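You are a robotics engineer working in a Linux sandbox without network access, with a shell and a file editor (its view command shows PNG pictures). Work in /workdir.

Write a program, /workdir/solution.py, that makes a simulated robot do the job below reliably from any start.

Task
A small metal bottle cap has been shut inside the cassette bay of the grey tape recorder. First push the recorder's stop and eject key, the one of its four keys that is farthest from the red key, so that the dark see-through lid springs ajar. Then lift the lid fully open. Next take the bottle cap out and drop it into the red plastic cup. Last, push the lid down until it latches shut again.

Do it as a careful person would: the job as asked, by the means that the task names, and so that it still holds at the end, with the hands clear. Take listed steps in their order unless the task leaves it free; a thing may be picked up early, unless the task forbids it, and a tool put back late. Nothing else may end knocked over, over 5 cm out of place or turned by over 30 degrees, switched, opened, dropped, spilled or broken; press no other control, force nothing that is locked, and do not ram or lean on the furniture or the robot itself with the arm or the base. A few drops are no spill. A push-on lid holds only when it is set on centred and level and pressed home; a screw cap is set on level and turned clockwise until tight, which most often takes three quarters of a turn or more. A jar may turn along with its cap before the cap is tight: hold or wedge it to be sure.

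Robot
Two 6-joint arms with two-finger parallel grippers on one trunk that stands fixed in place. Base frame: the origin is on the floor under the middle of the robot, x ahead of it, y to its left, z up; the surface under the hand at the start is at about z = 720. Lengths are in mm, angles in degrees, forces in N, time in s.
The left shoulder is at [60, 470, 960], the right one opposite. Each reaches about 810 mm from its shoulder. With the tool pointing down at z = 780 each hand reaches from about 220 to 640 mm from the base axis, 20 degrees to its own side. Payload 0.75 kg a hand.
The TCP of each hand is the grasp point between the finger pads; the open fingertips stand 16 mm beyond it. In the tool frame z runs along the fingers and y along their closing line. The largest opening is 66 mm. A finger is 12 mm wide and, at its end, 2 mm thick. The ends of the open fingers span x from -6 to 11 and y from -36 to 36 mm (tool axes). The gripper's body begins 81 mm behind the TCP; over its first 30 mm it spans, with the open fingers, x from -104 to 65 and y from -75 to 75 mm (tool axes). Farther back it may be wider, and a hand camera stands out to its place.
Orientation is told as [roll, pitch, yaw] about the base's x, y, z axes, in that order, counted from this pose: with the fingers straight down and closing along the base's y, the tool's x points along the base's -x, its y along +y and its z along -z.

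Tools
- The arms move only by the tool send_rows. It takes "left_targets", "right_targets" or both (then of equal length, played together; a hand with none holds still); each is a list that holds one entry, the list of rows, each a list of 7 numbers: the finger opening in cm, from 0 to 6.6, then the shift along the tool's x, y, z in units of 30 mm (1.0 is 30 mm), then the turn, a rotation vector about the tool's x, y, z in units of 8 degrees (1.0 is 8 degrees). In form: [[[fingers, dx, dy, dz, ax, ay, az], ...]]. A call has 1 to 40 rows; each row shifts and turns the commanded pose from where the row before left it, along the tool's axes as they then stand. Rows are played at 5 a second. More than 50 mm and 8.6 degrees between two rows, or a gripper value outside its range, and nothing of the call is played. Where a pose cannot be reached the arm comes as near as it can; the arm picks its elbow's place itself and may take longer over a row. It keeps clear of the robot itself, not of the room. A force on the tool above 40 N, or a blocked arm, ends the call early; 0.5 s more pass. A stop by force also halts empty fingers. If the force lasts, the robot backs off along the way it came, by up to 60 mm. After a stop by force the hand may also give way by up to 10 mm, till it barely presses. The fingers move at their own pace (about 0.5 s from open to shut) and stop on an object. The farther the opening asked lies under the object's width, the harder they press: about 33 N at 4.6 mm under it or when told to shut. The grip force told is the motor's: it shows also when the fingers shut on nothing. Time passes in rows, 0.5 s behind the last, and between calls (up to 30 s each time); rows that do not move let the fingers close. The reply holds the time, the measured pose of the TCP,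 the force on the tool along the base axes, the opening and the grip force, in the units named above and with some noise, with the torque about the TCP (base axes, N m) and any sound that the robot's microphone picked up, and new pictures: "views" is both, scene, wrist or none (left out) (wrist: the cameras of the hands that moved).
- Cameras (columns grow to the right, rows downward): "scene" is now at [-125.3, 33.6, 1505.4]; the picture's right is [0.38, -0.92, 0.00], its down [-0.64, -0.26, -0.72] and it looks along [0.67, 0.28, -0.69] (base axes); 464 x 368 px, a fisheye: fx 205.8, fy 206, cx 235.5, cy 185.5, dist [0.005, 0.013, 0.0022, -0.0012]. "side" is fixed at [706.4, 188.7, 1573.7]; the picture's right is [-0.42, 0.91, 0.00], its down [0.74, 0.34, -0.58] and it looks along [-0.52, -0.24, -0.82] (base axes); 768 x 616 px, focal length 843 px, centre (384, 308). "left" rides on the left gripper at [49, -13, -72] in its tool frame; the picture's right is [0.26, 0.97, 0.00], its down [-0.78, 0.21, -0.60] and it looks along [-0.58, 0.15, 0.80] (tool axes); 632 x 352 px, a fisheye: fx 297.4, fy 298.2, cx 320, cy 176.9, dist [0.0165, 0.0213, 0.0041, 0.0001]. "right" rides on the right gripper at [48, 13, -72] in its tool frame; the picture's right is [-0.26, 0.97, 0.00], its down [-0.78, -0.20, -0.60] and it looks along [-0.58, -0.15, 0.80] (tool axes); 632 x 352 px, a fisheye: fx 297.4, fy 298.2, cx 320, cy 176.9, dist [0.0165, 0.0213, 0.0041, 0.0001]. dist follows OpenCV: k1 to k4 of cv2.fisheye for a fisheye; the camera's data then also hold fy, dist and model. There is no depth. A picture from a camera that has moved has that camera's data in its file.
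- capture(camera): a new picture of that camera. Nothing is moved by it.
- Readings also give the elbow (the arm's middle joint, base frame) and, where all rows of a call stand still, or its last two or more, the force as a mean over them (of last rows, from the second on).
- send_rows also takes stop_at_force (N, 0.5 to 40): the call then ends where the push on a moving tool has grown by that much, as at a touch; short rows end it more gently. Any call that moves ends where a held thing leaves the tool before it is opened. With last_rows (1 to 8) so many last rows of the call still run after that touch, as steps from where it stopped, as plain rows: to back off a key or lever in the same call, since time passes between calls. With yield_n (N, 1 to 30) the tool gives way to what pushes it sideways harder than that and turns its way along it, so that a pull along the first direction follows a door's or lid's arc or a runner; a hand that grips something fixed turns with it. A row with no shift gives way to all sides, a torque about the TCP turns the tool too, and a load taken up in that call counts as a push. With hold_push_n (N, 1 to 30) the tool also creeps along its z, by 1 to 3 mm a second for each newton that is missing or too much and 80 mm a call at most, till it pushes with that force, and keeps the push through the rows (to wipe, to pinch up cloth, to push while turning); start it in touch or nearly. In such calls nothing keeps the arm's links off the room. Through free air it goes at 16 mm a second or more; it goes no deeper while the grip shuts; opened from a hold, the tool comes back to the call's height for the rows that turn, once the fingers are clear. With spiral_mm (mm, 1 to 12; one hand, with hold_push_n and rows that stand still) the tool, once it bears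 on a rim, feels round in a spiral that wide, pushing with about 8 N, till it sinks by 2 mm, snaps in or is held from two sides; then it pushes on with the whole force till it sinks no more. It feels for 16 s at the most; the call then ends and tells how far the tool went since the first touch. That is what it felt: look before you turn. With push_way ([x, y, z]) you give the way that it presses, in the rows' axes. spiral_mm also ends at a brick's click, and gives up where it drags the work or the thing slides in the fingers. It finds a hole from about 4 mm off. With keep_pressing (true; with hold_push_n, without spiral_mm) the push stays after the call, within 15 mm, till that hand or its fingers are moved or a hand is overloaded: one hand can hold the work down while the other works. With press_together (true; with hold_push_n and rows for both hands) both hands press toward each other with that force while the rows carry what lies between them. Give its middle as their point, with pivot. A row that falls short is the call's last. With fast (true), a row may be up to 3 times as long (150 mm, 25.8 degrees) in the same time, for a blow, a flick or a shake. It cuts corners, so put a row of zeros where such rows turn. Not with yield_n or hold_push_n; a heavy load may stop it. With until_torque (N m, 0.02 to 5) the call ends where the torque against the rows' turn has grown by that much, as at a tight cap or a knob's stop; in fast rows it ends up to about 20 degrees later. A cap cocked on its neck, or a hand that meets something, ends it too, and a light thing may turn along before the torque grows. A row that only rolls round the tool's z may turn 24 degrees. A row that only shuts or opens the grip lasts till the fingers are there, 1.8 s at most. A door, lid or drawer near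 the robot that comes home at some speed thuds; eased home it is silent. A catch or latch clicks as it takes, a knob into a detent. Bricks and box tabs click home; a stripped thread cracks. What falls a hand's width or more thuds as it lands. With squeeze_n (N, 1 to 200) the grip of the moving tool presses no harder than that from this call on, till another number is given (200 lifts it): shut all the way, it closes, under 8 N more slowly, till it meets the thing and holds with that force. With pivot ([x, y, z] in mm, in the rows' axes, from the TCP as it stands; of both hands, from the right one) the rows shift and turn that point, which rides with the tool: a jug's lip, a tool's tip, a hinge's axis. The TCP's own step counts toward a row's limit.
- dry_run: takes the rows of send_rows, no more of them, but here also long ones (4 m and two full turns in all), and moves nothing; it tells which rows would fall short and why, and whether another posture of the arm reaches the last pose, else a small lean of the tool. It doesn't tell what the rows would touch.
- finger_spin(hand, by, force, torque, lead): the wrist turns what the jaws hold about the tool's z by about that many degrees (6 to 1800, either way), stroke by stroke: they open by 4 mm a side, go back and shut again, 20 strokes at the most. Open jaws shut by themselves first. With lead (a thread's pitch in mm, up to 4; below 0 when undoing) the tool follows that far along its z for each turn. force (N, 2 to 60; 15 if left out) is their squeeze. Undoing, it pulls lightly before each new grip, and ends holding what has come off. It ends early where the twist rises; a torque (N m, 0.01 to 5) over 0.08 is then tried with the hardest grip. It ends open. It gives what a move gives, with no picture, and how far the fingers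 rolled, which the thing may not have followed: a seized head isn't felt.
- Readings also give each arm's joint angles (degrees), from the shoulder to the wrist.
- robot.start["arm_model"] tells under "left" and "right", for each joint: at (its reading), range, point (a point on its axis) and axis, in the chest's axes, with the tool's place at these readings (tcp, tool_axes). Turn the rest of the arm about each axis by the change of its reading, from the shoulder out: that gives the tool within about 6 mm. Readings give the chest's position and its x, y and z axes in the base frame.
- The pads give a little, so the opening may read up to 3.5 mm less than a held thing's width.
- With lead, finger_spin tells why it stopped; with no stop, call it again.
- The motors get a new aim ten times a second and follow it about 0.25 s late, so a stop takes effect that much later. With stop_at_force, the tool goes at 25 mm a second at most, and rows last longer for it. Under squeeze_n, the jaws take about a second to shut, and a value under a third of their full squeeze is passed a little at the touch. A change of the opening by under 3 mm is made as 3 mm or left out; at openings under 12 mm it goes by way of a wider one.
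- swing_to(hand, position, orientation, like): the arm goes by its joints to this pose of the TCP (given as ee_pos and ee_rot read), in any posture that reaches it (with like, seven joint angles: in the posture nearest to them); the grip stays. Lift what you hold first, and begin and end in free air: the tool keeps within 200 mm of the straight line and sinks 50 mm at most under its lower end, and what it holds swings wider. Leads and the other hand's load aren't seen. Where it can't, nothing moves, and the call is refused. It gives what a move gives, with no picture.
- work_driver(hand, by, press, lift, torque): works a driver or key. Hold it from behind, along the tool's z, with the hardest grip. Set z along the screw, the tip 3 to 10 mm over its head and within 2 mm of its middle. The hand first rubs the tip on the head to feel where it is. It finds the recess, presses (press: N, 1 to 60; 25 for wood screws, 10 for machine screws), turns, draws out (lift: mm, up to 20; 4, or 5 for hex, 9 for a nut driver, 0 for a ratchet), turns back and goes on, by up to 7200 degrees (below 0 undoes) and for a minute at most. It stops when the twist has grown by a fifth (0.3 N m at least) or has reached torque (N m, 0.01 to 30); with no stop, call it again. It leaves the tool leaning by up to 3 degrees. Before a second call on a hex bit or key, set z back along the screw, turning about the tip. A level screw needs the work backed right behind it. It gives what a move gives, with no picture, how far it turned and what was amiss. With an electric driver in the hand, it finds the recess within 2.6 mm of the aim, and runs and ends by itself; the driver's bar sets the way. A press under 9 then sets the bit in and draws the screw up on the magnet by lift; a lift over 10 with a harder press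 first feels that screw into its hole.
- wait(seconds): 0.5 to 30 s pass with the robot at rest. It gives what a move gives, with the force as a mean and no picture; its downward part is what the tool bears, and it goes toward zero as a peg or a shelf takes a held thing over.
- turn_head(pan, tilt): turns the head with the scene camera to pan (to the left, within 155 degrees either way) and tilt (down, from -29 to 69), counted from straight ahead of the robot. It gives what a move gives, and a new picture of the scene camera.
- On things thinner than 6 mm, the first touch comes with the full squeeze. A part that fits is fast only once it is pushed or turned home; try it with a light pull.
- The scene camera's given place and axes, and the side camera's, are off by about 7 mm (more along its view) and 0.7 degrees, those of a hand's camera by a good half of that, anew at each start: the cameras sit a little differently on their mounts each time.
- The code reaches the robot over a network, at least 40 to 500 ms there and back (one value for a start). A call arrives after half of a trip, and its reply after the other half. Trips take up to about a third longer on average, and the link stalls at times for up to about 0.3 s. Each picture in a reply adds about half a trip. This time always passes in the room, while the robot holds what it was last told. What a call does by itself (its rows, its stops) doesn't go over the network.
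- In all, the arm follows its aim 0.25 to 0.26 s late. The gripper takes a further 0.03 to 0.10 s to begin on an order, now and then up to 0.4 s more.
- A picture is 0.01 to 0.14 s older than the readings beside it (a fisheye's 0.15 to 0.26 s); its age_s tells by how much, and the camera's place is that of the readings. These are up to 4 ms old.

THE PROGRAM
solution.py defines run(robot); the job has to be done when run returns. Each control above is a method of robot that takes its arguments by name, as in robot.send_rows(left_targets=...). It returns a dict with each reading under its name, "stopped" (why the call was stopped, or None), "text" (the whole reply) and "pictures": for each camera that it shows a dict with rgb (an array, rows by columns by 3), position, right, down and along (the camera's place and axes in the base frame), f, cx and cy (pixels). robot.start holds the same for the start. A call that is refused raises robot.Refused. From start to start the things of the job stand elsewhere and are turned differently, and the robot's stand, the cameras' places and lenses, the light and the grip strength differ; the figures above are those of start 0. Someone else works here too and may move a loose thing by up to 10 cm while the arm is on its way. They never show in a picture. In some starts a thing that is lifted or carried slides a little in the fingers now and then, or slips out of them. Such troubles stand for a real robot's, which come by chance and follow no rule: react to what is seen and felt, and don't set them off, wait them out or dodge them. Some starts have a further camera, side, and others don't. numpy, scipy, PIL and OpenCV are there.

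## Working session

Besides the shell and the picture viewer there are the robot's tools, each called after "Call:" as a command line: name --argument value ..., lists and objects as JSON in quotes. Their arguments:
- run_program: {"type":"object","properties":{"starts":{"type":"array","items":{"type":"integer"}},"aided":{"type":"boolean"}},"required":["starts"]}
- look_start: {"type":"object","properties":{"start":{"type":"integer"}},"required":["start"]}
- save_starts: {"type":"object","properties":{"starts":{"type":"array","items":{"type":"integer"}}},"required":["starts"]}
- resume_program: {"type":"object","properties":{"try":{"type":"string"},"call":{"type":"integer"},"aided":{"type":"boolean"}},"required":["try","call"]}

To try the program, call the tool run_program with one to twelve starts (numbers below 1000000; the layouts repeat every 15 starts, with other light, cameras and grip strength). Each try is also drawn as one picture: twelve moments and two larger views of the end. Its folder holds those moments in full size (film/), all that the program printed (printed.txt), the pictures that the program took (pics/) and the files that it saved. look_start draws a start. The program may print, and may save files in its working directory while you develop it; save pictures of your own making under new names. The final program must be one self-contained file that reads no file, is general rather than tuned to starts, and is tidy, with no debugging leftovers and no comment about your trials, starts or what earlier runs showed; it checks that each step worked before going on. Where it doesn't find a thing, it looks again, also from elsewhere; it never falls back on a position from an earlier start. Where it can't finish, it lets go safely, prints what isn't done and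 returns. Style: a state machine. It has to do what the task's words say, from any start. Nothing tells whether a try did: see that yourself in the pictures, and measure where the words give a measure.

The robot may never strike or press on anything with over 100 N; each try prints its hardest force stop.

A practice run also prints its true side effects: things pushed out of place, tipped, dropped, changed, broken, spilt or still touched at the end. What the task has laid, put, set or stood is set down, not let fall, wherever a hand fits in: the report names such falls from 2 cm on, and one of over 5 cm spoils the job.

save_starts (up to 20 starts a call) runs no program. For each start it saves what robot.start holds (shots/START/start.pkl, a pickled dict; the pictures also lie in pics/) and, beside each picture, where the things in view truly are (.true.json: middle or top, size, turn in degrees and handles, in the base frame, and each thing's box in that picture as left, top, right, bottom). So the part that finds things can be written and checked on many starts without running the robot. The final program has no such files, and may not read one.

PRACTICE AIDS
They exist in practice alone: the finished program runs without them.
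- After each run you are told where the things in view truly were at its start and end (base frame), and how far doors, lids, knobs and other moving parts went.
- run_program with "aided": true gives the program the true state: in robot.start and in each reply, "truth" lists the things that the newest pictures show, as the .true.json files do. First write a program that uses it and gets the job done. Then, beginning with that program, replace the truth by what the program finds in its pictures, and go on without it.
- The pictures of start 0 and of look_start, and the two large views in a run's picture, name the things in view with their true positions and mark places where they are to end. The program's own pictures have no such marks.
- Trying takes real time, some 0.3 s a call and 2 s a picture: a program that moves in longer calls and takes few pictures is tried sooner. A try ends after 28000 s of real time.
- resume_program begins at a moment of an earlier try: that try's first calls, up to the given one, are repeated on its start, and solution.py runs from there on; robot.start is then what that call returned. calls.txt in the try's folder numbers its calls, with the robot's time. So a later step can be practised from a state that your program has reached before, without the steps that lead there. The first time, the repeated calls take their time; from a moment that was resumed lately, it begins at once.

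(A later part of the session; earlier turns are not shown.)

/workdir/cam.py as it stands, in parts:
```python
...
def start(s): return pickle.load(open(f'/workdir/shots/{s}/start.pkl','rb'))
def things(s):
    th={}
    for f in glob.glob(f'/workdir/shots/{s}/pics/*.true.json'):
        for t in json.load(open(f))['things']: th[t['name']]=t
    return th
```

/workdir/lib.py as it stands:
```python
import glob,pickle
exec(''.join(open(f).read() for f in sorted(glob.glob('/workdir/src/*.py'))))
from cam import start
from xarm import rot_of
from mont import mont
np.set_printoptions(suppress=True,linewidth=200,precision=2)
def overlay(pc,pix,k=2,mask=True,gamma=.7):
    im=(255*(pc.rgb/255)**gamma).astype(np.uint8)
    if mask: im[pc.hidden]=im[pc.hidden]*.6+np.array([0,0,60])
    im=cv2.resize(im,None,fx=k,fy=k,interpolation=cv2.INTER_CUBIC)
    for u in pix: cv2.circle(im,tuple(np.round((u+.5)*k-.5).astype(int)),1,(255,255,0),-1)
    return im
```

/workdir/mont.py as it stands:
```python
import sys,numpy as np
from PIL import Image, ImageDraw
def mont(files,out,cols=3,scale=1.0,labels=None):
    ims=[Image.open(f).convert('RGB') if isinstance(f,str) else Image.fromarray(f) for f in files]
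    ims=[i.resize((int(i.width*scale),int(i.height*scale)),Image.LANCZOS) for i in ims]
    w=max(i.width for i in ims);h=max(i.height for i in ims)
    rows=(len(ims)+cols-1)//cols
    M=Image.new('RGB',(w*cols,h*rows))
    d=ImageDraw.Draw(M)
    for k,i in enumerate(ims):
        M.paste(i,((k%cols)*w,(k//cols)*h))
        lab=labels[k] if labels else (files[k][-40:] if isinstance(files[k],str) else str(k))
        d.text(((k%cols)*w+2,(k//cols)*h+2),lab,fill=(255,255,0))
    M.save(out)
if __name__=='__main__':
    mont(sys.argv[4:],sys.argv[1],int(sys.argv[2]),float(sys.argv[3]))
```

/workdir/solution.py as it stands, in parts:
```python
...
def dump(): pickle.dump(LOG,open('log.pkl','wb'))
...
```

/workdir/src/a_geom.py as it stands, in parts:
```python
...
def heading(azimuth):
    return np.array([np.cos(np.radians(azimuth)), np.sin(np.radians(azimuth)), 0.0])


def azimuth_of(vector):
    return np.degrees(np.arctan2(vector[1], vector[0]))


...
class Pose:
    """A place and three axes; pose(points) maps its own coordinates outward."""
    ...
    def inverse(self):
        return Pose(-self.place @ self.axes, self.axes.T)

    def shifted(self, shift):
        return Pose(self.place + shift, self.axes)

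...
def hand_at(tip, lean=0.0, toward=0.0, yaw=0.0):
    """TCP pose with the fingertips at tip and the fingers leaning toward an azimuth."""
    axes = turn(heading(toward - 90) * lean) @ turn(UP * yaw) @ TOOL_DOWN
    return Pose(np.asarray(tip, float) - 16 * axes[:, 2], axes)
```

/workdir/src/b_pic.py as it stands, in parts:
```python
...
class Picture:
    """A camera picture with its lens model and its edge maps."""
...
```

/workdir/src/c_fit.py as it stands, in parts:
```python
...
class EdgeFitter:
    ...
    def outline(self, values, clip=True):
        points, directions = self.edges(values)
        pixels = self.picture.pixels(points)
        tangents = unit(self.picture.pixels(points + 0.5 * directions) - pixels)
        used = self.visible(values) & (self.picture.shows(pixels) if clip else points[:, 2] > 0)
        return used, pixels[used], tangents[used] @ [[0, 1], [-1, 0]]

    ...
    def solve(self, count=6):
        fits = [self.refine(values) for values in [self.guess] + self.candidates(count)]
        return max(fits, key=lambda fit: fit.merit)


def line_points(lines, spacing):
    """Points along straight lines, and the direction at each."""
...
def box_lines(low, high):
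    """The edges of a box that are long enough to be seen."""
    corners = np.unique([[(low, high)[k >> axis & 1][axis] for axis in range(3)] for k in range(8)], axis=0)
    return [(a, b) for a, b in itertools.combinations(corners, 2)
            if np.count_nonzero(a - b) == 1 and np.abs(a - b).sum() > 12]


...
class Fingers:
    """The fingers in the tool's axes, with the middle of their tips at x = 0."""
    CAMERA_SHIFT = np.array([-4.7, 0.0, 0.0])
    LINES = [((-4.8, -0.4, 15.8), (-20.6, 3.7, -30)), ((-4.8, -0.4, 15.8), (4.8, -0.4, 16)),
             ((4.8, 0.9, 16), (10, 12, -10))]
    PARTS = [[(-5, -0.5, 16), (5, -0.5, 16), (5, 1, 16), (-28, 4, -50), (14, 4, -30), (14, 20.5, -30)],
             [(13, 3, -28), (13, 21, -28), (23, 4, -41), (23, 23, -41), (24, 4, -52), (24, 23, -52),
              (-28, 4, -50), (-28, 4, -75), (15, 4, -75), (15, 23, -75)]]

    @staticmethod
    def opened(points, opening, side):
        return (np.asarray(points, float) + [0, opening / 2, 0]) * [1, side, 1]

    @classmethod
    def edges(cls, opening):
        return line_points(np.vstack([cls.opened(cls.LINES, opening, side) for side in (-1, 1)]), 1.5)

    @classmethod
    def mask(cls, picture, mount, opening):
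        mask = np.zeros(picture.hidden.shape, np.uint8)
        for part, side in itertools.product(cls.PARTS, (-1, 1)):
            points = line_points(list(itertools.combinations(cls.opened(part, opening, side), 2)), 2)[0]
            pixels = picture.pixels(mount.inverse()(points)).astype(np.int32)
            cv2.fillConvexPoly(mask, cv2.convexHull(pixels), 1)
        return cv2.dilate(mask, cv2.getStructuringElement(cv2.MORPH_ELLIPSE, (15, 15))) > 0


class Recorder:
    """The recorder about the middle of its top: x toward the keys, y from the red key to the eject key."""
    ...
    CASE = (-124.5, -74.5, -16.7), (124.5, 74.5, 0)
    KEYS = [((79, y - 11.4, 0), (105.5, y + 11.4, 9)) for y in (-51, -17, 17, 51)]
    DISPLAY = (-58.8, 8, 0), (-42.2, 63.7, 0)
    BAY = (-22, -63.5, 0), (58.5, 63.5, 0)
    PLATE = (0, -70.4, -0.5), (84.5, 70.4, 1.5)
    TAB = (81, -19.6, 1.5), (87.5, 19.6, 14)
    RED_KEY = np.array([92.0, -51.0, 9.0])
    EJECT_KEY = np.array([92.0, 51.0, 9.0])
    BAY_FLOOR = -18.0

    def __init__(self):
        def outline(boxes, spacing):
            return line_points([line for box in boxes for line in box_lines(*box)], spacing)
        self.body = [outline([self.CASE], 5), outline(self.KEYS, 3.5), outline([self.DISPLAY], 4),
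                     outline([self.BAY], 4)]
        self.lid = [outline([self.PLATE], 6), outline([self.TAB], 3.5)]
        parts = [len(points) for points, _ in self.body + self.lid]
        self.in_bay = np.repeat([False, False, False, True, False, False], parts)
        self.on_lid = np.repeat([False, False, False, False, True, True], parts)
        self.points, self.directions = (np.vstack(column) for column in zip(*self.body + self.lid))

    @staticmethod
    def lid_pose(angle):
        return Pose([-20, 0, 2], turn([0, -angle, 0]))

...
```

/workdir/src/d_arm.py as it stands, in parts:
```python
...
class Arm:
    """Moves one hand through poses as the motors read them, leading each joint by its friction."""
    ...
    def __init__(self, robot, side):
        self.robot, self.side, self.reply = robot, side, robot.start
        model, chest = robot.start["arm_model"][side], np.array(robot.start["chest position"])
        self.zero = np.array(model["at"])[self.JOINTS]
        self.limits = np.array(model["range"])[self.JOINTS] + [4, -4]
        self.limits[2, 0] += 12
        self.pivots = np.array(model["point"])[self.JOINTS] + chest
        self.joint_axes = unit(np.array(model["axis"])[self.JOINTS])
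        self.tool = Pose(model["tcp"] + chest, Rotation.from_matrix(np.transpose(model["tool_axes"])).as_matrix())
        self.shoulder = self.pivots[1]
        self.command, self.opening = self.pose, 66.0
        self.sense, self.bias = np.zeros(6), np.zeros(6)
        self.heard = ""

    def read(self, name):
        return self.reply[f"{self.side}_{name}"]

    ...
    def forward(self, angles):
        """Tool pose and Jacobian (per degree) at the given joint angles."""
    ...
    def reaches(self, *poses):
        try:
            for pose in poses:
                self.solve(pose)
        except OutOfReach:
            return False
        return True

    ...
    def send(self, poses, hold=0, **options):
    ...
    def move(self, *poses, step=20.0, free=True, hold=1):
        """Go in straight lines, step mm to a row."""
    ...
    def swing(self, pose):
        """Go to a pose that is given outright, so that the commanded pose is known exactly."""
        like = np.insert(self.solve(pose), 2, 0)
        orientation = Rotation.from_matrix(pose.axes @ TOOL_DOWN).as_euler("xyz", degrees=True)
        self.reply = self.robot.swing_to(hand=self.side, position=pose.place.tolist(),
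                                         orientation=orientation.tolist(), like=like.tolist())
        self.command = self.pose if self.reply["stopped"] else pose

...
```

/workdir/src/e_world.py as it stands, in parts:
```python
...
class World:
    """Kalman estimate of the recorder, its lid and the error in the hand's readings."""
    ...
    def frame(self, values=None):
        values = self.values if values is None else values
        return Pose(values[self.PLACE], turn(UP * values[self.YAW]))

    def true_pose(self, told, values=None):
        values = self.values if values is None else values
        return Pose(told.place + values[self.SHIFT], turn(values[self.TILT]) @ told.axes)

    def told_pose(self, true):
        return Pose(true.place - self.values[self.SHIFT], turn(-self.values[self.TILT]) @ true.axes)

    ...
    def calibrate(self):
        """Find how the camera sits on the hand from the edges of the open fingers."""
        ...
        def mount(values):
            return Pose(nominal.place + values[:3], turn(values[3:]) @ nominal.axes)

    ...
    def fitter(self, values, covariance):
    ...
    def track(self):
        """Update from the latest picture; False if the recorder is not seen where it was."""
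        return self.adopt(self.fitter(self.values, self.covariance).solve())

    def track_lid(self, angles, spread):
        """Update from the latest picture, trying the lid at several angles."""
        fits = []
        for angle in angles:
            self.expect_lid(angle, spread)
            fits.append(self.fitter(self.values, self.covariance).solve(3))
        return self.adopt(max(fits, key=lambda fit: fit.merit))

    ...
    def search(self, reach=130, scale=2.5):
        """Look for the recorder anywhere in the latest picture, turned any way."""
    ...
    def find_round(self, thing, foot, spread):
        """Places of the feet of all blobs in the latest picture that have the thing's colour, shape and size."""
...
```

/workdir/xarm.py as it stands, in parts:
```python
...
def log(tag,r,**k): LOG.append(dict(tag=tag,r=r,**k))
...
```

View /workdir/v/a.png

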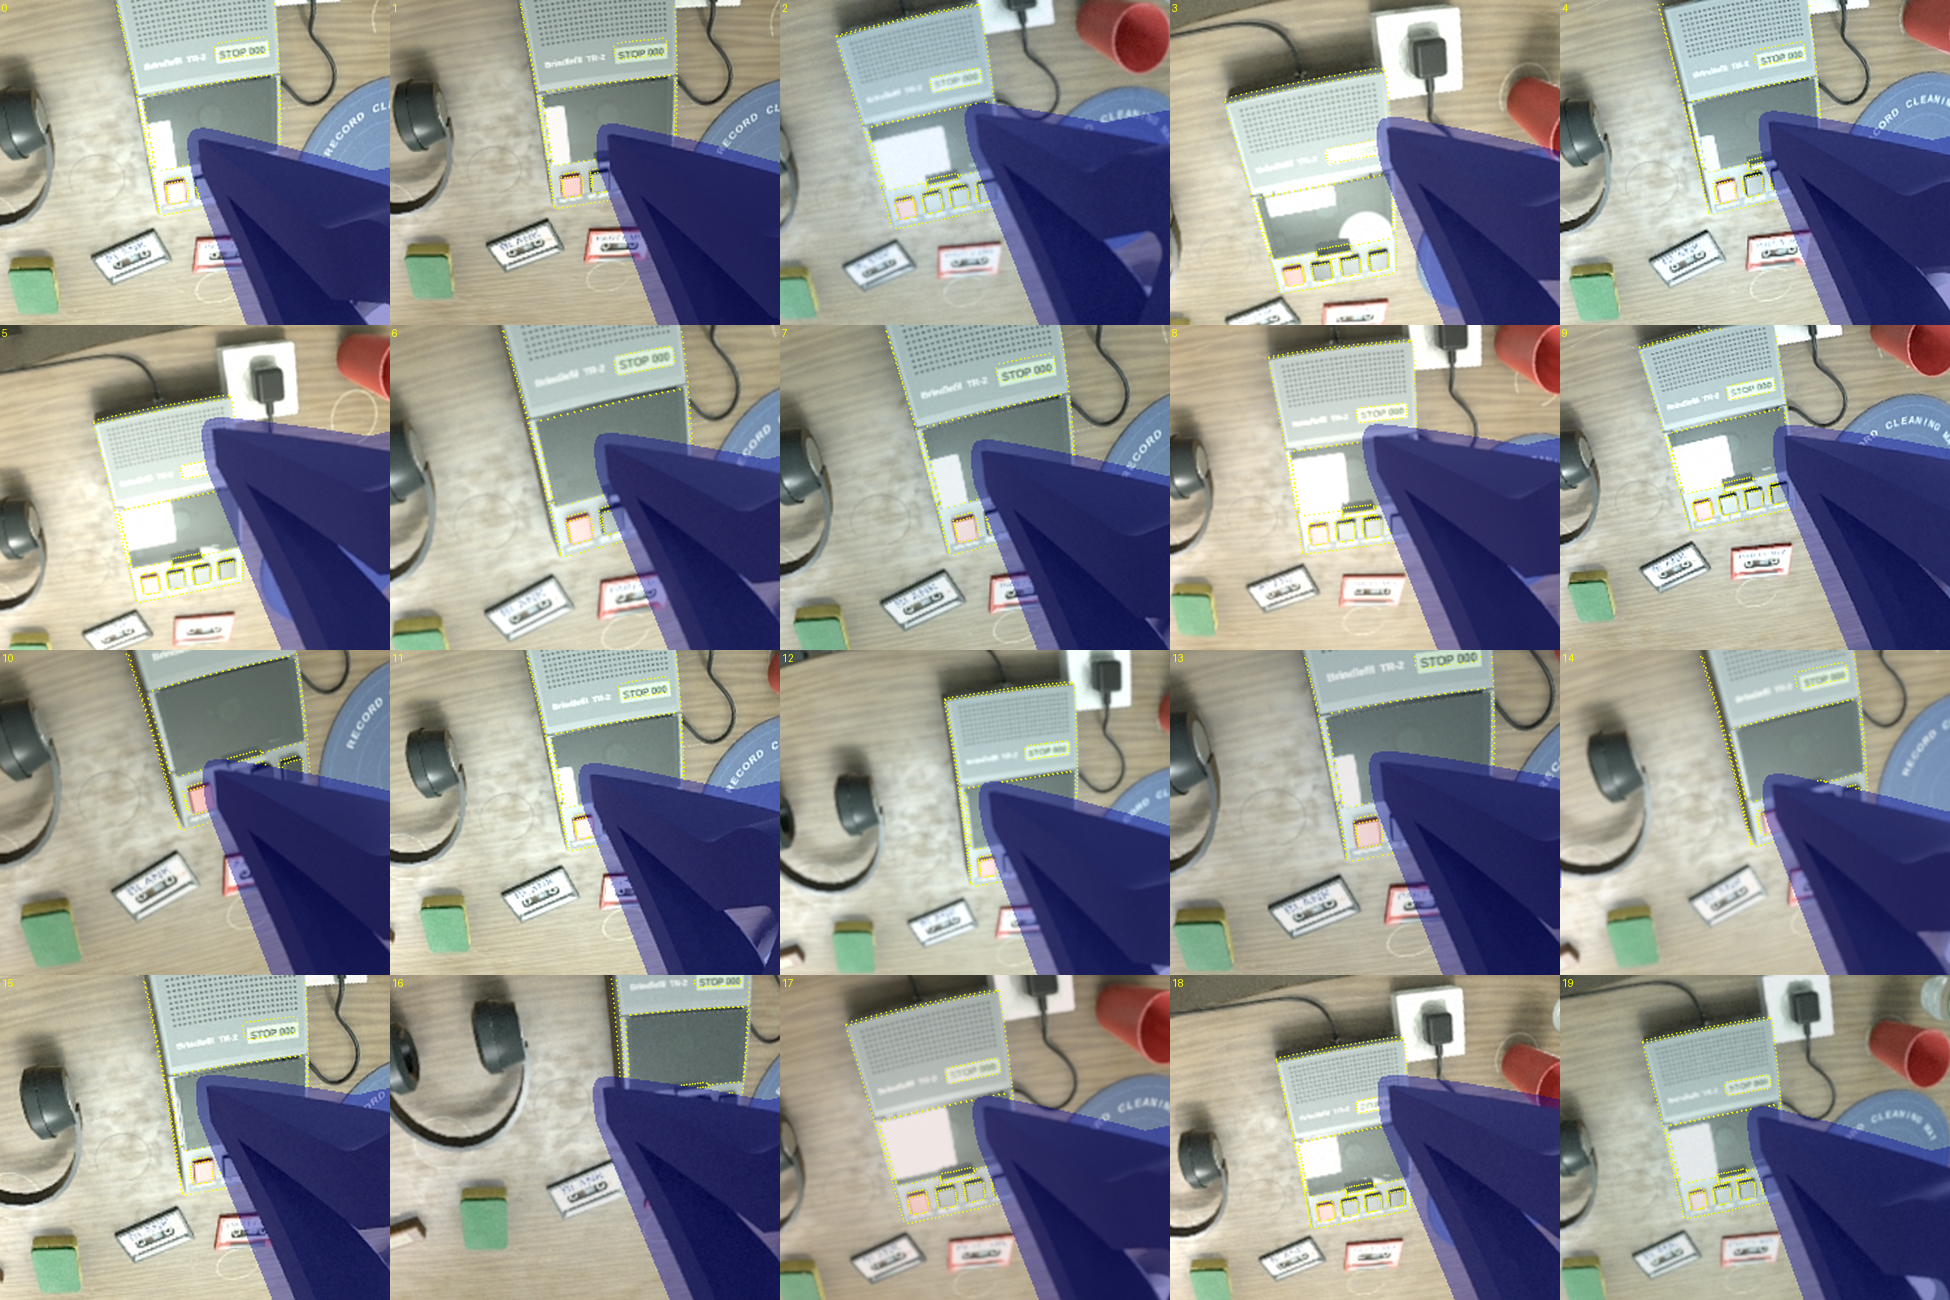

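```bash
cd /workdir; cat > src/f_plan.py <<'EOF'


# ---------------------------------------------------------------- room for the hand

def box_gap(points, low, high):
    """Least distance from the points to a box; below zero when one is inside."""
    beyond = np.maximum(np.subtract(low, points), np.subtract(points, high))
    return (np.linalg.norm(np.maximum(beyond, 0), axis=1) + np.minimum(beyond.max(1), 0)).min()


def hand_points(*openings):
    """Points on the edges of the fingers at these openings, and on the gripper's body, in the tool's axes."""
    lines = [line for opening, part, side in itertools.product(openings, Fingers.PARTS, (-1, 1))
             for line in itertools.combinations(Fingers.opened(part, opening, side), 2)]
    tips = [Fingers.opened(Fingers.PARTS[0][:3], opening, side) for opening in openings for side in (-1, 1)]
    body = [line for box in Fingers.BODY for line in box_lines(*box)]
    return np.vstack([*tips, line_points(lines, 2.5)[0], line_points(body, 6)[0]])


def room_at_recorder(points, lid_angle):
    """Least gap to the recorder's parts, each less the margin that it deserves."""
    on_lid = Recorder.lid_pose(lid_angle).inverse()(points)
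    low = points[points[:, 2] < 25]
    gaps = [box_gap(on_lid, *box) - 5 for box in (Recorder.PLATE, Recorder.TAB)]
    if len(low):
        gaps += [box_gap(low, *box) - 5 for box in Recorder.KEYS]
        gaps += [box_gap(low, *box) - 1.5 for box in Recorder.SOLIDS]
    return min(gaps)


def plan_grasp(world, foot, opening):
    """The reachable way to pinch the cap at its rim with the most room around the hand: (lean, yaw)."""
    points, to_recorder, plans = hand_points(opening, 30), world.frame().inverse(), []
    for lean, yaw in itertools.product(range(5, 46, 5), range(-180, 180, 5)):
        pose = grasp_pose(foot, lean, yaw)
        if np.linalg.norm(world.told_pose(pose)([0, 0, -200]) - world.arm.shoulder) > world.arm.span:
            continue
        placed = (to_recorder * pose)(points)
        room = room_at_recorder(placed[placed[:, 2] > to_recorder(foot)[2] + 3], world.lid)
        plans.append((min(room, 6) - 0.04 * abs(lean - 15), lean, yaw))
    for room, lean, yaw in sorted(plans, reverse=True):
        pose = world.told_pose(grasp_pose(foot, lean, yaw))
        if world.arm.reaches(pose, pose.shifted(UP * 45)):
            return room, lean, yaw
    raise OutOfReach


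def grasp_pose(foot, lean, yaw):
    """Fingers on both sides of the cap, their lower corners on its support and near its middle."""
    tip = foot + heading(yaw) * min(3.0, lean / 6) + UP * 4.8 * np.sin(np.radians(lean))
    return hand_at(tip, lean, yaw, yaw)
EOF
python3 - <<'EOF'
s=open('src/c_fit.py').read()
s=s.replace('''              (-28, 4, -50), (-28, 4, -75), (15, 4, -75), (15, 23, -75)]]
''','''              (-33, 4, -58), (-33, 23, -58), (-25, 4, -75), (15, 4, -75), (15, 23, -75)]]
    BODY = [((-25, -76, -99), (15, 76, -73)), ((41, 2, -93), (64, 26, -70)), ((-112, -26, -125), (-62, 26, -88))]
''').replace("(-28, 4, -50), (14, 4, -30), (14, 20.5, -30)]","(-28, 4, -50), (-21, 20.5, -30), (14, 4, -30), (14, 20.5, -30)]")
s=s.replace('''    BAY_FLOOR = -18.0
''','''    BAY_FLOOR = -18.0
    SOLIDS = [((-124.5, -74.5, -52), (124.5, 74.5, -22)),
              ((58.5, -74.5, -52), (124.5, 74.5, 0)), ((52, -63.5, -52), (60, 63.5, -8)),
              ((-124.5, -74.5, -52), (-22, 74.5, 0)), ((-24, -63.5, -52), (-16, 63.5, -6)),
              ((-24, 63.5, -52), (60, 74.5, 0)), ((-24, -74.5, -52), (60, -63.5, 0)),
              ((12.8, 18.8, -30), (17.2, 23.2, -8)), ((12.8, -23.2, -30), (17.2, -18.8, -8))]
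''')
open('src/c_fit.py','w').write(s)
s=open('src/d_arm.py').read()
s=s.replace('''        self.shoulder = self.pivots[1]
''','''        self.shoulder = self.pivots[1]
        self.span = np.linalg.norm(np.diff(self.pivots[[1, 2, 4]], axis=0), axis=1).sum()
''')
open('src/d_arm.py','w').write(s)
EOF
cat > t12.py <<'EOF'
from lib import *
from cam import things
import time
print([tuple(things(s)['tape recorder']['centre'][:2])+tuple(things(s)['plastic cup']['centre'][:2]) for s in range(15)])
class Fake:
    def __init__(s,st): s.start=st
st=start(3); rb=Fake(st); A=Arm(rb,'right'); W=World(rb,A); W.values[4]=98.7; print(A.span)
for c in((440,-180),(490,-130),(490,-80)):
    W.values[:2]=c
    for cap in((18,0),(25,6),(30,0),(10,0),(18,40)):
        t=time.time(); foot=W.frame()([*cap,-18]); p=plan_grasp(W,foot,42); print(c,cap,p,A.solve(grasp_pose(foot,*p[1:])),round(time.time()-t,1))
P=hand_points(42,30);print(len(P))
print('     ',np.arange(100,185,5))
for lean in range(5,46,5):
    o=[]
    for yaw in range(100,185,5):
        X=grasp_pose(np.array([18,0,-18.]),lean,yaw)(P); o.append(room_at_recorder(X[X[:,2]>-15],98.7))
    print('%3d'%lean,np.array(o).round().astype(int))
EOF
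python3 t12.py
```

```text
[(440.0, -130.0, 311.0, 112.0), (490.0, -180.0, 321.0, 56.0), (440.0, -130.0, 363.0, 100.0), (490.0, -130.0, 435.0, 133.0), (440.0, -130.0, 377.0, 128.0), (490.0, -130.0, 348.0, 132.0), (490.0, -130.0, 347.0, 119.0), (440.0, -180.0, 299.0, 54.0), (440.0, -130.0, 331.0, 91.0), (440.0, -130.0, 358.0, 113.0), (440.0, -130.0, 370.0, 97.0), (440.0, -180.0, 397.0, 71.0), (490.0, -180.0, 421.0, 73.0), (440.0, -80.0, 392.0, 119.0), (490.0, -180.0, 352.0, 54.0)]
605.8702641856602
(440, -180) (18, 0) (np.float64(-0.7963178685313355), 20, 140) [  28.41   47.35   75.09   20.24   66.53 -121.23] 1.3
(440, -180) (25, 6) (np.float64(0.7032888579340689), 30, 170) [  28.66   63.64   45.13   18.25   95.19 -143.6 ] 1.2
(440, -180) (30, 0) (np.float64(3.4392429001530367), 15, -180) [  32.05   53.1    62.31    8.06   77.46 -150.63] 1.2
(440, -180) (10, 0) (np.float64(0.01591683236892827), 40, 130) [  21.3    51.29   75.26   39.48   73.07 -127.35] 1.3
(440, -180) (18, 40) (np.float64(-1.3491733265295882), 30, 130) [  28.22   51.62   69.77   31.65   68.64 -116.23] 1.1
(490, -130) (18, 0) (np.float64(-0.7963178685313355), 20, 140) [  30.39   63.05   43.28   18.99   81.11 -113.84] 0.9
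(490, -130) (25, 6) (np.float64(-0.20923104857004954), 10, 155) [  34.18   64.75   38.1     8.61   82.37 -122.4 ] 0.9
(490, -130) (30, 0) (np.float64(1.663274437863413), 5, -180) [  35.43   63.54   40.14    2.91   80.38 -145.2 ] 0.9
(490, -130) (10, 0) (np.float64(0.01591683236892827), 40, 130) [  24.12   65.53   45.48   38.43   83.63 -115.43] 0.9
(490, -130) (18, 40) (np.float64(-4.683554136092582), 15, 120) [ 35.12  61.92  44.53  15.61  72.8  -89.46] 0.8
(490, -80) (18, 0) (np.float64(-2.626797704627137), 15, 0) [ 44.65  54.98  58.52 -12.58  56.39  50.66] 0.7
(490, -80) (25, 6) (np.float64(-1.3580250515614416), 20, 0) [ 45.85  54.81  59.97 -18.    52.43  55.25] 0.6
(490, -80) (30, 0) (np.float64(0.8163179782473187), 20, 5) [ 44.57  53.72  62.18 -16.57  49.68  48.7 ] 0.7
(490, -80) (10, 0) (np.float64(-4.140801264784156), 10, 0) [43.96 56.27 55.16 -7.84 61.59 47.24] 0.8
(490, -80) (18, 40) (np.float64(-4.711704821940598), 25, 105) [ 36.22  64.24  42.22  25.45  66.21 -77.73] 0.5
5128
      [100 105 110 115 120 125 130 135 140 145 150 155 160 165 170 175 180]
  5 [-6 -6 -6 -6 -6 -6 -6 -6 -6 -6 -5 -4 -3 -3 -3 -4 -3]
 10 [-6 -6 -6 -6 -6 -6 -5 -6 -6 -5 -2 -3 -3 -3 -3 -3 -3]
 15 [-5 -5 -6 -5 -5 -6 -5 -5 -6 -1 -2 -3 -3 -3 -3 -3 -3]
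 20 [-5 -6 -5 -5 -6 -5 -6 -5 -1 -2 -2 -3 -4 -3 -3 -3 -3]
 25 [-6 -4 -5 -4 -6 -6 -5 -1 -1 -2 -3 -3 -3 -3 -3 -3 -3]
 30 [-5 -4 -5 -6 -6 -5  0 -1 -2 -3 -3 -3 -3 -3 -3 -3 -3]
 35 [-5 -6 -4 -4 -5 -1 -1 -2 -2 -3 -3 -3 -3 -3 -3 -4 -3]
 40 [-3 -5 -6 -6 -3 -2 -2 -2 -2 -3 -4 -4 -4 -4 -3 -4 -3]
 45 [-4 -3 -4 -5 -5 -5 -5 -5 -5 -9 -8 -6 -8 -5 -4 -3 -3]
```

```bash
cd /workdir; python3 - <<'EOF'
s=open('src/f_plan.py').read()
a=s.index('def room_at_recorder'); b=s.index('def plan_grasp')
s=s[:a]+'''def room_at_recorder(points, lid_angle, foot):
    """Least gap to the recorder's parts, weighed by how much room each deserves."""
    to_lid = Recorder.lid_pose(lid_angle).inverse()
    behind = UP * (60 if to_lid(foot)[2] < 0 else -60)
    gaps = [box_gap(to_lid(points), np.minimum(low, low + behind), np.maximum(high, high + behind)) / 2 - 4
            for low, high in (Recorder.PLATE, Recorder.TAB)]
    near = points[(points[:, 2] > foot[2] + 3) & (points[:, 2] < 25)]
    if len(near):
        gaps += [box_gap(near, *box) - 5 for box in Recorder.KEYS]
        gaps += [box_gap(near, *box) - 1 for box in Recorder.SOLIDS]
    return min(gaps)


'''+s[b:]
s=s.replace('''        placed = (to_recorder * pose)(points)
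        room = room_at_recorder(placed[placed[:, 2] > to_recorder(foot)[2] + 3], world.lid)
''','''        room = room_at_recorder((to_recorder * pose)(points), world.lid, to_recorder(foot))
''')
open('src/f_plan.py','w').write(s)
EOF
cat > src/g_job.py <<'EOF'


# ---------------------------------------------------------------- the job

class Retry(Exception):
    """A step did not go as it should; the hand backs off and the scene is looked at anew."""


class Job:
    SURVEYS = [(380, -130), (330, 0), (380, -300), (480, -130), (260, -200), (400, -450)]
    CAP_OPENING = 42.0

    def __init__(self, robot):
        self.robot, self.arm = robot, Arm(robot, "right")
        self.world = World(robot, self.arm)
        self.cup = None

    def go(self, *poses, **options):
        return self.arm.move(*map(self.world.told_pose, poses), **options)

    def travel(self, pose):
        return self.arm.travel(self.world.told_pose(pose))

    def hand(self):
        return self.world.true_pose(self.arm.pose)

    def watch(self):
        self.world.capture()
        if not self.world.track():
            raise Retry("the recorder is not where it was")

    def approach(self, target, heights):
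        """Come down toward a target in stages, correcting the aim from a picture at each."""
        for height in heights:
            self.go(target().shifted(UP * height), step=np.clip(height / 5, 3, 20), hold=2)
            self.watch()

    def lid_pose(self, angle, radius, above):
        point = Recorder.lid_pose(angle)([radius, 0, above])
        return self.world.frame() * hand_at(point, 10 + 0.45 * angle)

    def prepare(self):
        Arm(self.robot, "left").move(hand_at([330, 330, 1090]))
        self.arm.swing(hand_at([*self.SURVEYS[0], 1000]))
        self.arm.grip(66)
        self.world.calibrate()
        return self.find_recorder

    def find_recorder(self):
        world = self.world
        for place in self.SURVEYS:
            self.arm.travel(hand_at([*place, 1000]))
            world.capture()
            if world.search():
                break
        for tip, yaw in (([-70, -10, 180], 0), ([-20, 10, 130], 15)):
            self.go(world.frame() * hand_at(tip, yaw=yaw), hold=2)
            self.watch()
            for cup in world.find_round(CUP, world.table, 12)[:1]:
                self.cup = cup
        return self.press_key

    def press_key(self):
        world = self.world
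        toward = azimuth_of(world.frame()(Recorder.EJECT_KEY) - self.arm.shoulder) + 10

        def target():
            return hand_at(world.frame()(Recorder.EJECT_KEY) + heading(toward) * 4 + UP * 2, 24, toward, toward)

        self.approach(target, [75])
        self.arm.grip(0)
        self.approach(target, [40, 15])
        for depth in (5, 9, 13, 17):
            self.go(target().shifted(UP * -depth), step=3, free=False)
            if "click" in self.arm.heard:
                break
        self.go(target().shifted(UP * 70), step=10)
        return self.open_lid

    def open_lid(self):
        world = self.world
        self.arm.opening = 62
        self.go(world.frame() * hand_at([0, 0, 120]), hold=2)
        world.capture()
        world.track_lid([0, 12], 2)

        def target():
            return self.lid_pose(world.lid, 84.2, 6.5)

        self.approach(target, [55, 28, 12])
        self.go(target(), step=3)
        self.arm.grip(0, squeeze=8)
        self.go(*[self.lid_pose(angle, 84.2, 6.5) for angle in np.linspace(world.lid, 101, 22)[1:]], step=8, free=False)
        self.arm.grip(62)
        self.go(self.hand().shifted(UP * 45 - 20 * self.hand().axes[:, 2]), step=10)
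        return self.take_cap

    def take_cap(self):
        world = self.world
        self.arm.opening = self.CAP_OPENING
        self.travel(world.frame() * hand_at([20, -25, 125], 15, 100, 110))
        self.arm.send([], hold=2)
        world.capture()
        world.track_lid([99, 85, 70, 50, 30, 12], 5)
        floor = world.values[2] + Recorder.BAY_FLOOR
        foot = world.find_round(CAP, floor, 1)[0]
        room, lean, yaw = plan_grasp(world, foot, self.CAP_OPENING)
        print("plan", room, lean, yaw, world.frame().inverse()(foot))
        self.go(grasp_pose(foot, lean, yaw).shifted(UP * 100 - 10 * heading(90)))
        for height in (60, 32, 14):
            self.go(grasp_pose(foot, lean, yaw).shifted(UP * height), step=np.clip(height / 5, 3, 20), hold=2)
            self.watch()
            foot = world.find_round(CAP, world.values[2] + Recorder.BAY_FLOOR, 1)[0]
            print("cap", world.frame().inverse()(foot))
        self.go(grasp_pose(foot, lean, yaw).shifted(UP * -3), step=3, free=False)
        world.capture()
        self.arm.grip(0, squeeze=15)
        world.capture()
        self.go(grasp_pose(foot, lean, yaw).shifted(UP * 45), step=5, free=False)
        world.capture()
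        self.go(world.frame() * hand_at([20, -10, 130], 20, 120, yaw), step=12)
        world.capture()
        return self.drop_cap

    def drop_cap(self):
        world = self.world

        def over_cup(height):
            tip = self.cup + UP * (CUP_HEIGHT + height)
            toward = azimuth_of(tip - self.arm.shoulder)
            for lean in range(20, 71, 5):
                pose = hand_at(tip, lean, toward, toward + 150)
                if self.arm.reaches(world.told_pose(pose).shifted(heading(toward) * 15)):
                    return pose
            raise OutOfReach

        self.travel(over_cup(110))
        for height in (90, 55, 25):
            self.go(over_cup(height), step=8, hold=2)
            world.capture()
            self.cup = world.find_round(CUP, world.table, 8)[0]
            print("cup", self.cup)
        self.go(over_cup(10), step=5)
        self.arm.grip(44)
        self.go(over_cup(60), step=10, hold=2)
        world.capture()
        print("in cup", world.find_round(CAP, world.table + 3, 8))
        self.go(over_cup(110))
        return self.close_lid

    def close_lid(self):
        world = self.world
        self.arm.opening = 66
        self.travel(world.frame() * hand_at([20, -25, 150], 10, 90, 90))
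        self.arm.send([], hold=2)
        self.watch()
        self.arm.opening = 0
        behind = self.lid_pose(world.lid, 68, 30)
        self.travel(behind.shifted(UP * 70))
        self.go(behind, step=10, hold=2)
        world.capture()
        self.go(*[self.lid_pose(angle, 68, 4) for angle in np.linspace(world.lid, 14, 20)], step=8, free=False, hold=2)
        world.capture()
        for depth in (0, 5, 10, 15, 20, 26):
            self.go(self.lid_pose(0, 68, 4 - depth), step=3, free=False)
            if "click" in self.arm.heard:
                break
        self.go(world.frame() * hand_at([0, 0, 120]), step=10)
        self.arm.grip(66)
        world.capture()
        world.track_lid([0, 12], 2)
        return None

    def run(self):
        state = self.prepare
        while state:
            state = state()


def run(robot):
    Job(robot).run()
EOF
cat > dev.py <<'EOF'


# ================= development harness (not part of the final program)
import pickle, time, traceback
np.set_printoptions(suppress=True, linewidth=220, precision=1)
LOG = []
class Spy:
    def __init__(s, robot): s._r = robot; s.start = robot.start; s.Refused = robot.Refused; s.n = 0; s.last = robot.start
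    def __getattr__(s, name):
        f = getattr(s._r, name)
        def call(**k):
            r = f(**k); s.n += 1; LOG.append(dict(call=name, n=s.n, args=k, r=r)); s.last = r
            return r
        return call
def _truth(r):
    o = ''
    for t in r.get('truth') or []:
        if t['name'] == 'cassette lid': o += ' LID %s' % t.get('now')
        if t['name'] in ('bottle cap', 'plastic cup', 'tape recorder'): o += ' %s %s' % (t['name'][-3:], [int(v) for v in t['centre']])
    return o
_follow = Arm.follow
def follow(s, path, free=True, hold=1):
    d = _follow(s, path, free, hold); aim = s.forward(path[-1])[0]
    print('  #%d t%.0f %s move' % (s.robot.n, s.reply['t'], s.side[0]), aim.place, 'err', s.pose.place - aim.place, 'w', s.width, s.heard, s.reply['stopped'] or '', '' if d else 'SHORT')
    return d
Arm.follow = follow
_grip = Arm.grip
def grip(s, *a, **k):
    p = s.pose.place; d = _grip(s, *a, **k); print('  #%d grip' % s.robot.n, a, k, 'w', s.width, 'F', s.read('finger_force'), 'moved', s.pose.place - p, s.heard); return d
Arm.grip = grip
_capture = World.capture
def capture(s, *a, **k):
    _capture(s, *a, **k); LOG[-1]['world'] = dict(values=s.values.copy(), cov=s.covariance.copy(), mount=(s.mount.place, s.mount.axes), told=(s.told.place, s.told.axes), width=s.arm.width, side=s.arm.side)
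    print('  #%d look' % s.robot.n, _truth(s.robot.last))
World.capture = capture
_adopt = World.adopt
def adopt(s, fit):
    ok = _adopt(s, fit); LOG[-1]['fit'] = dict(values=fit.values.copy(), ok=ok, q=fit.quality)
    print('     fit', ok, fit.values, 'n', fit.seen, 'q %.2f' % fit.quality); return ok
World.adopt = adopt
def _named(name):
    f = getattr(Job, name)
    def g(s, *a): print('==', name); return f(s, *a)
    g.__name__ = name; setattr(Job, name, g)
for _n in ('prepare', 'find_recorder', 'press_key', 'open_lid', 'take_cap', 'drop_cap', 'close_lid'):
    if hasattr(Job, _n): _named(_n)
_run = run
def run(robot):
    LOG.append(dict(call='start', n=0, r=robot.start))
    try: _run(Spy(robot))
    except Exception: print(traceback.format_exc()[-900:])
    finally:
        pickle.dump(LOG, open('log.pkl', 'wb')); print(' ' * 1500 + '.')
EOF
cat > build.sh <<'EOF'
cd /workdir; cat src/*.py > final.py; if [ "$1" = dev ]; then cat final.py dev.py > solution.py; else cp final.py solution.py; fi; python3 -m py_compile solution.py
EOF
sh build.sh dev
```

```text
(no output)
```

Call:
run_program --starts '[3]' --aided true

```text
start 3: the program ran to its end; ended at 77 s after 40 calls; force stops 0; side effects: none; picture: runs/009_start3/film.png
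truly, at the start (base frame, mm): tape stop and eject button middle [582.0, -79.0, 777.0], slid to -0.0 (shut 0.0, open 4.0); cassette lid middle [516.0, -130.0, 775.0], turned to -0.0 degrees (shut 0.0, open 100.0); plastic cup middle [435.0, 133.0, 770.0], turned -88.0 degrees; lid middle [370.0, 220.0, 930.0], turned 90.0 degrees; water bottle middle [370.0, 220.0, 826.0], turned 90.0 degrees; recorder plug middle [360.0, -10.0, 754.0], turned 90.0 degrees; tape recorder middle [490.0, -130.0, 746.0], turned 90.0 degrees; recorder cord middle [476.0, 2.0, 733.0]; tape play button middle [582.0, -147.0, 777.0], slid to -0.0 (shut 0.0, open 4.0); tape record button middle [582.0, -181.0, 777.0], slid to -0.0 (shut 0.0, open 4.0); tape rewind button middle [582.0, -113.0, 777.0], slid to -0.0 (shut 0.0, open 4.0); headphones middle [516.0, -385.0, 758.0], turned -90.0 degrees; flight case plug middle [360.0, -500.0, 754.0], turned 90.0 degrees; record cleaning mat middle [650.0, 135.0, 721.0], turned 90.0 degrees
truly, at the end (base frame, mm): tape stop and eject button middle [582.0, -79.0, 777.0], slid to -0.0 (shut 0.0, open 4.0); cassette lid middle [461.0, -130.0, 820.0], turned to 99.8 degrees (shut 0.0, open 100.0); bottle cap middle [508.0, -130.0, 757.0], turned 90.0 degrees; plastic cup middle [435.0, 133.0, 770.0], turned -88.0 degrees; tape recorder middle [490.0, -130.0, 746.0], turned 90.0 degrees; tape rewind button middle [582.0, -113.0, 777.0], slid to -0.0 (shut 0.0, open 4.0); tape play button middle [582.0, -147.0, 777.0], slid to -0.0 (shut 0.0, open 4.0); tape record button middle [582.0, -181.0, 777.0], slid to -0.0 (shut 0.0, open 4.0); recorder cord middle [476.0, 2.0, 733.0]; recorder plug middle [360.0, -10.0, 754.0], turned 90.0 degrees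; lid middle [370.0, 220.0, 930.0], turned 90.0 degrees; cassette middle [740.0, -110.0, 725.0], turned 81.0 degrees; cassette middle [715.0, -250.0, 725.0], turned 107.0 degrees; headphones middle [516.0, -385.0, 758.0], turned -90.0 degrees; record cleaning mat middle [650.0, 135.0, 721.0], turned 90.0 degrees; water bottle middle [370.0, 220.0, 826.0], turned 90.0 degrees
truly, parts that move: tape stop and eject button slides from 0 (shut) to 4 (open) mm: -0 at the start, -0 to 3.7 on the way, -0 at the end; cassette lid turns from 0 (shut) to 100 (open) degrees: -0 at the start, -0 to 100 on the way, 99.8 at the end; tape play button slides from 0 (shut) to 4 (open) mm: -0 at the start, -0 to -0 on the way, -0 at the end; tape record button slides from 0 (shut) to 4 (open) mm: -0 at the start, -0 to -0 on the way, -0 at the end; tape rewind button slides from 0 (shut) to 4 (open) mm: -0 at the start, -0 to -0 on the way, -0 at the end
   0.3   99.7    7.8   -5.7   -1.7    0.6   -1.4    1.4] n 220 q 0.66
cap [ 18.5  -0.5 -15.7]
  #39 t77 r move [ 508.4 -130.1  805.7] err [ 0.3 -0.1 -0.2] w 41.0   
  #40 look  LID 99.8 cap [508, -130, 757] cup [435, 133, 770] der [490, -130, 746]
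     fit True [ 495.  -132.8  771.2    0.3   99.6    8.3   -5.6   -1.9    0.7   -1.3    1.4] n 243 q 0.64
Traceback (most recent call last):
  File "solution.py", line 979, in run
    try: _run(Spy(robot))
         ~~~~^^^^^^^^^^^^
  File "solution.py", line 929, in run
    Job(robot).run()
    ~~~~~~~~~~~~~~^^
  File "solution.py", line 925, in run
    state = state()
  File "solution.py", line 972, in g
    def g(s, *a): print('==', name); return f(s, *a)
                                            ~^^^^^^^
  File "solution.py", line 861, in take_cap
    foot = world.find_round(CAP, world.values[2] + Recorder.BAY_FLOOR, 1)[0]
           ~~~~~~~~~~~~~~~~~~~~~~~~~~~~~~~~~~~~~~~~~~~~~~~~~~~~~~~~~~~~~~^^^
IndexError: list index out of range

                                                                                                                                                                                                                                                                                                                                                                                                                                                                                                                                                                                                                                                                                                                                                                                                                                                                                                                                                                                                                                                                                                                                                                                                                                                                                                                                                                                                                                                                                                                                                            .
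```

```bash
cd /workdir; sed -i "s/; print(' ' \* 1500 + '.')//" dev.py; head -n -20 runs/009_start3/printed.txt | cut -c1-150 | sed 's/ cup \[435, 133, 770\]//; s/ der \[490, -130, 746\]//'
cat > show.py <<'EOF'
from lib import *
import sys
class Fake:
    def __init__(s,st): s.start=st
    def capture(s,camera): return s.r
def views(run):
    L=pickle.load(open(f'/workdir/runs/{run}/log.pkl','rb')); rb=Fake(L[0]['r']); Ws={}
    for e in L:
        if 'world' in e:
            w=e['world']; side=w['side']
            if side not in Ws: Ws[side]=World(rb,Arm(rb,side))
            W=Ws[side]; W.values=w['values'].copy(); W.covariance=w['cov'].copy(); W.mount=Pose(*w['mount']); W.told=Pose(*w['told'])
            W.picture=Picture(e['r']['pictures'][side]); W.picture.hidden=Fingers.mask(W.picture,W.mount,w['width'])
            yield e,W
if __name__=='__main__':
    run=sys.argv[1]; sel=[int(x) for x in sys.argv[2].split(',')] if len(sys.argv)>2 and sys.argv[2]!='all' else None; k=float(sys.argv[3]) if len(sys.argv)>3 else 1; cols=int(sys.argv[4]) if len(sys.argv)>4 else 3
    ims=[];lab=[]
    for e,W in views(run):
        if sel and e['n'] not in sel: continue
        v=e['fit']['values'] if 'fit' in e else W.values
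        ims.append(overlay(W.picture,W.fitter(v,W.covariance).outline(v)[1][::1 if k>1.2 else 2] if 'fit' in e else [],k,mask=False)); lab.append(str(e['n']))
    mont(ims,'/workdir/v/a.png',cols,labels=lab)
EOF
python3 show.py 009_start3 all .75 4
```

```text
== prepare
  #1 t3 l move [ 330.  330. 1106.] err [-1.5  2.2  4.3] w 66.1   
  #3 grip (66,) {} w 66.1 F 0.1 moved [ 0.6  0.4 -0.1] 
  #4 look  LID -0.0
== find_recorder
  #5 t8 r move [ 380. -130. 1016.] err [-0.1 -0.5  0.6] w 66.1   
  #6 look  LID -0.0
     fit True [ 494.9 -136.4  771.2   -3.1   -0.6   -1.2    1.2    2.1    0.4   -0.7   -1.5] n 515 q 0.62
  #7 t12 r move [ 425.6 -143.8  965.1] err [0.  1.  0.3] w 66.1   
  #8 look  LID -0.0
     fit True [ 494.9 -135.9  771.2   -2.7   -0.7   -0.7    0.2    1.4   -0.    -0.6   -1.1] n 407 q 0.65
  #9 t15 r move [ 476.  -125.1  915.8] err [-1.4 -1.3  0.2] w 66.1   
  #10 look  LID -0.0
     fit True [ 495.  -134.5  771.2   -1.8   -0.7   -0.4   -2.2    0.9   -0.1   -0.9   -0.1] n 382 q 0.65
== press_key
  #11 t18 r move [587.2 -86.  871. ] err [-0.6  0.2 -0.9] w 66.1   
  #12 look  LID -0.0
     fit True [ 495.  -133.1  771.2   -0.1   -0.7    0.1   -5.5    1.7   -0.4   -1.3    1.3] n 53 q 0.76
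  #13 grip (0,) {} w 0.0 F 25.5 moved [1.3 0.7 0.4] 
  #14 t23 r move [585.2 -78.5 835.2] err [-1.  -1.7 -5.4] w 0.0   
  #15 look  LID -0.0
     fit True [ 495.  -133.   771.2   -0.    -0.8   -0.8   -6.1    1.2    0.    -1.9    1.5] n 141 q 0.72
  #16 t26 r move [586.1 -77.8 810.7] err [1.2 1.7 3.6] w 0.0   
  #17 look  LID -0.0
     fit True [ 495.  -133.   771.2   -0.1   -0.8   -0.8   -5.9    1.3    0.1   -2.     1.5] n 149 q 0.70
  #18 t29 r move [586.2 -78.1 790.6] err [0.5 1.5 3.9] w 0.0 click, click  
  #19 t32 r move [586.2 -78.1 865.6] err [-1.5  1.  -0.7] w 0.0 click  
== open_lid
  #20 t34 r move [ 495.8 -127.1  906. ] err [-0.8 -1.3 -0.7] w 62.3   
  #21 look  LID 12.2
     fit True [ 495.  -132.7  771.2    0.5    9.9   -0.3   -0.5    0.3    0.1   -0.9    2.3] n 320 q 0.67
  #22 t38 r move [ 553.2 -131.7  864.4] err [ 0.1 -0.3 -0.9] w 62.3   
  #23 look  LID 12.2
     fit True [ 495.  -132.7  771.2    0.5    9.6   -0.8    0.2   -0.9   -0.3   -1.3    2.2] n 245 q 0.68
  #24 t41 r move [ 553.8 -132.4  838. ] err [ 0.6  1.1 -0.2] w 62.3   
  #25 look  LID 12.2
     fit True [ 495.  -132.7  771.2    0.5    9.7   -0.6    0.7    0.2   -0.3   -1.8    2.3] n 216 q 0.63
  #26 t44 r move [ 553.6 -133.   821.1] err [0.4 0.8 1.7] w 62.3   
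  #27 look  LID 12.2
     fit True [ 495.1 -132.7  771.2    0.5    9.7   -1.2    0.4   -0.7   -0.2   -2.2    2.3] n 177 q 0.62
  #28 t46 r move [ 554.2 -132.6  810.1] err [0.7 0.5 0.8] w 62.3   
  #29 grip (0,) {'squeeze': 8} w 39.9 F 5.7 moved [ 0.4  0.1 -0.9] 
  #30 t55 r move [ 440.7 -133.6  864.4] err [3.4 0.4 3.3] w 39.9   
  #31 grip (62,) {} w 61.9 F 0.0 moved [-0.1  0.1  0. ] 
  #32 t59 r move [ 427.4 -133.2  923.8] err [ 1.7 -0.5 -2.3] w 61.9   
== take_cap
  #33 t66 r move [ 517.3 -162.   912.4] err [-0.4 -0.8  2.1] w 41.0   
  #35 look  LID 99.8 cap [508, -130, 757]
     fit True [ 495.  -132.9  771.2    0.    99.7    4.5   -6.7    0.2    0.    -1.6    1.1] n 294 q 0.69
plan -0.8380181086087349 25 135 [ 18.   -0.2 -17. ]
  #36 t72 r move [ 511.2 -139.1  870.6] err [ 0.6 -0.6  0.8] w 41.0   
  #37 t74 r move [ 511.2 -129.1  830.6] err [ 1.3 -0.3 -0.2] w 41.0   
  #38 look  LID 99.8 cap [508, -130, 757]
     fit True [ 495.  -132.8  771.2    0.3   99.7    7.8   -5.7   -1.7    0.6   -1.4    1.4] n 220 q 0.66
cap [ 18.5  -0.5 -15.7]
  #39 t77 r move [ 508.4 -130.1  805.7] err [ 0.3 -0.1 -0.2] w 41.0   
```

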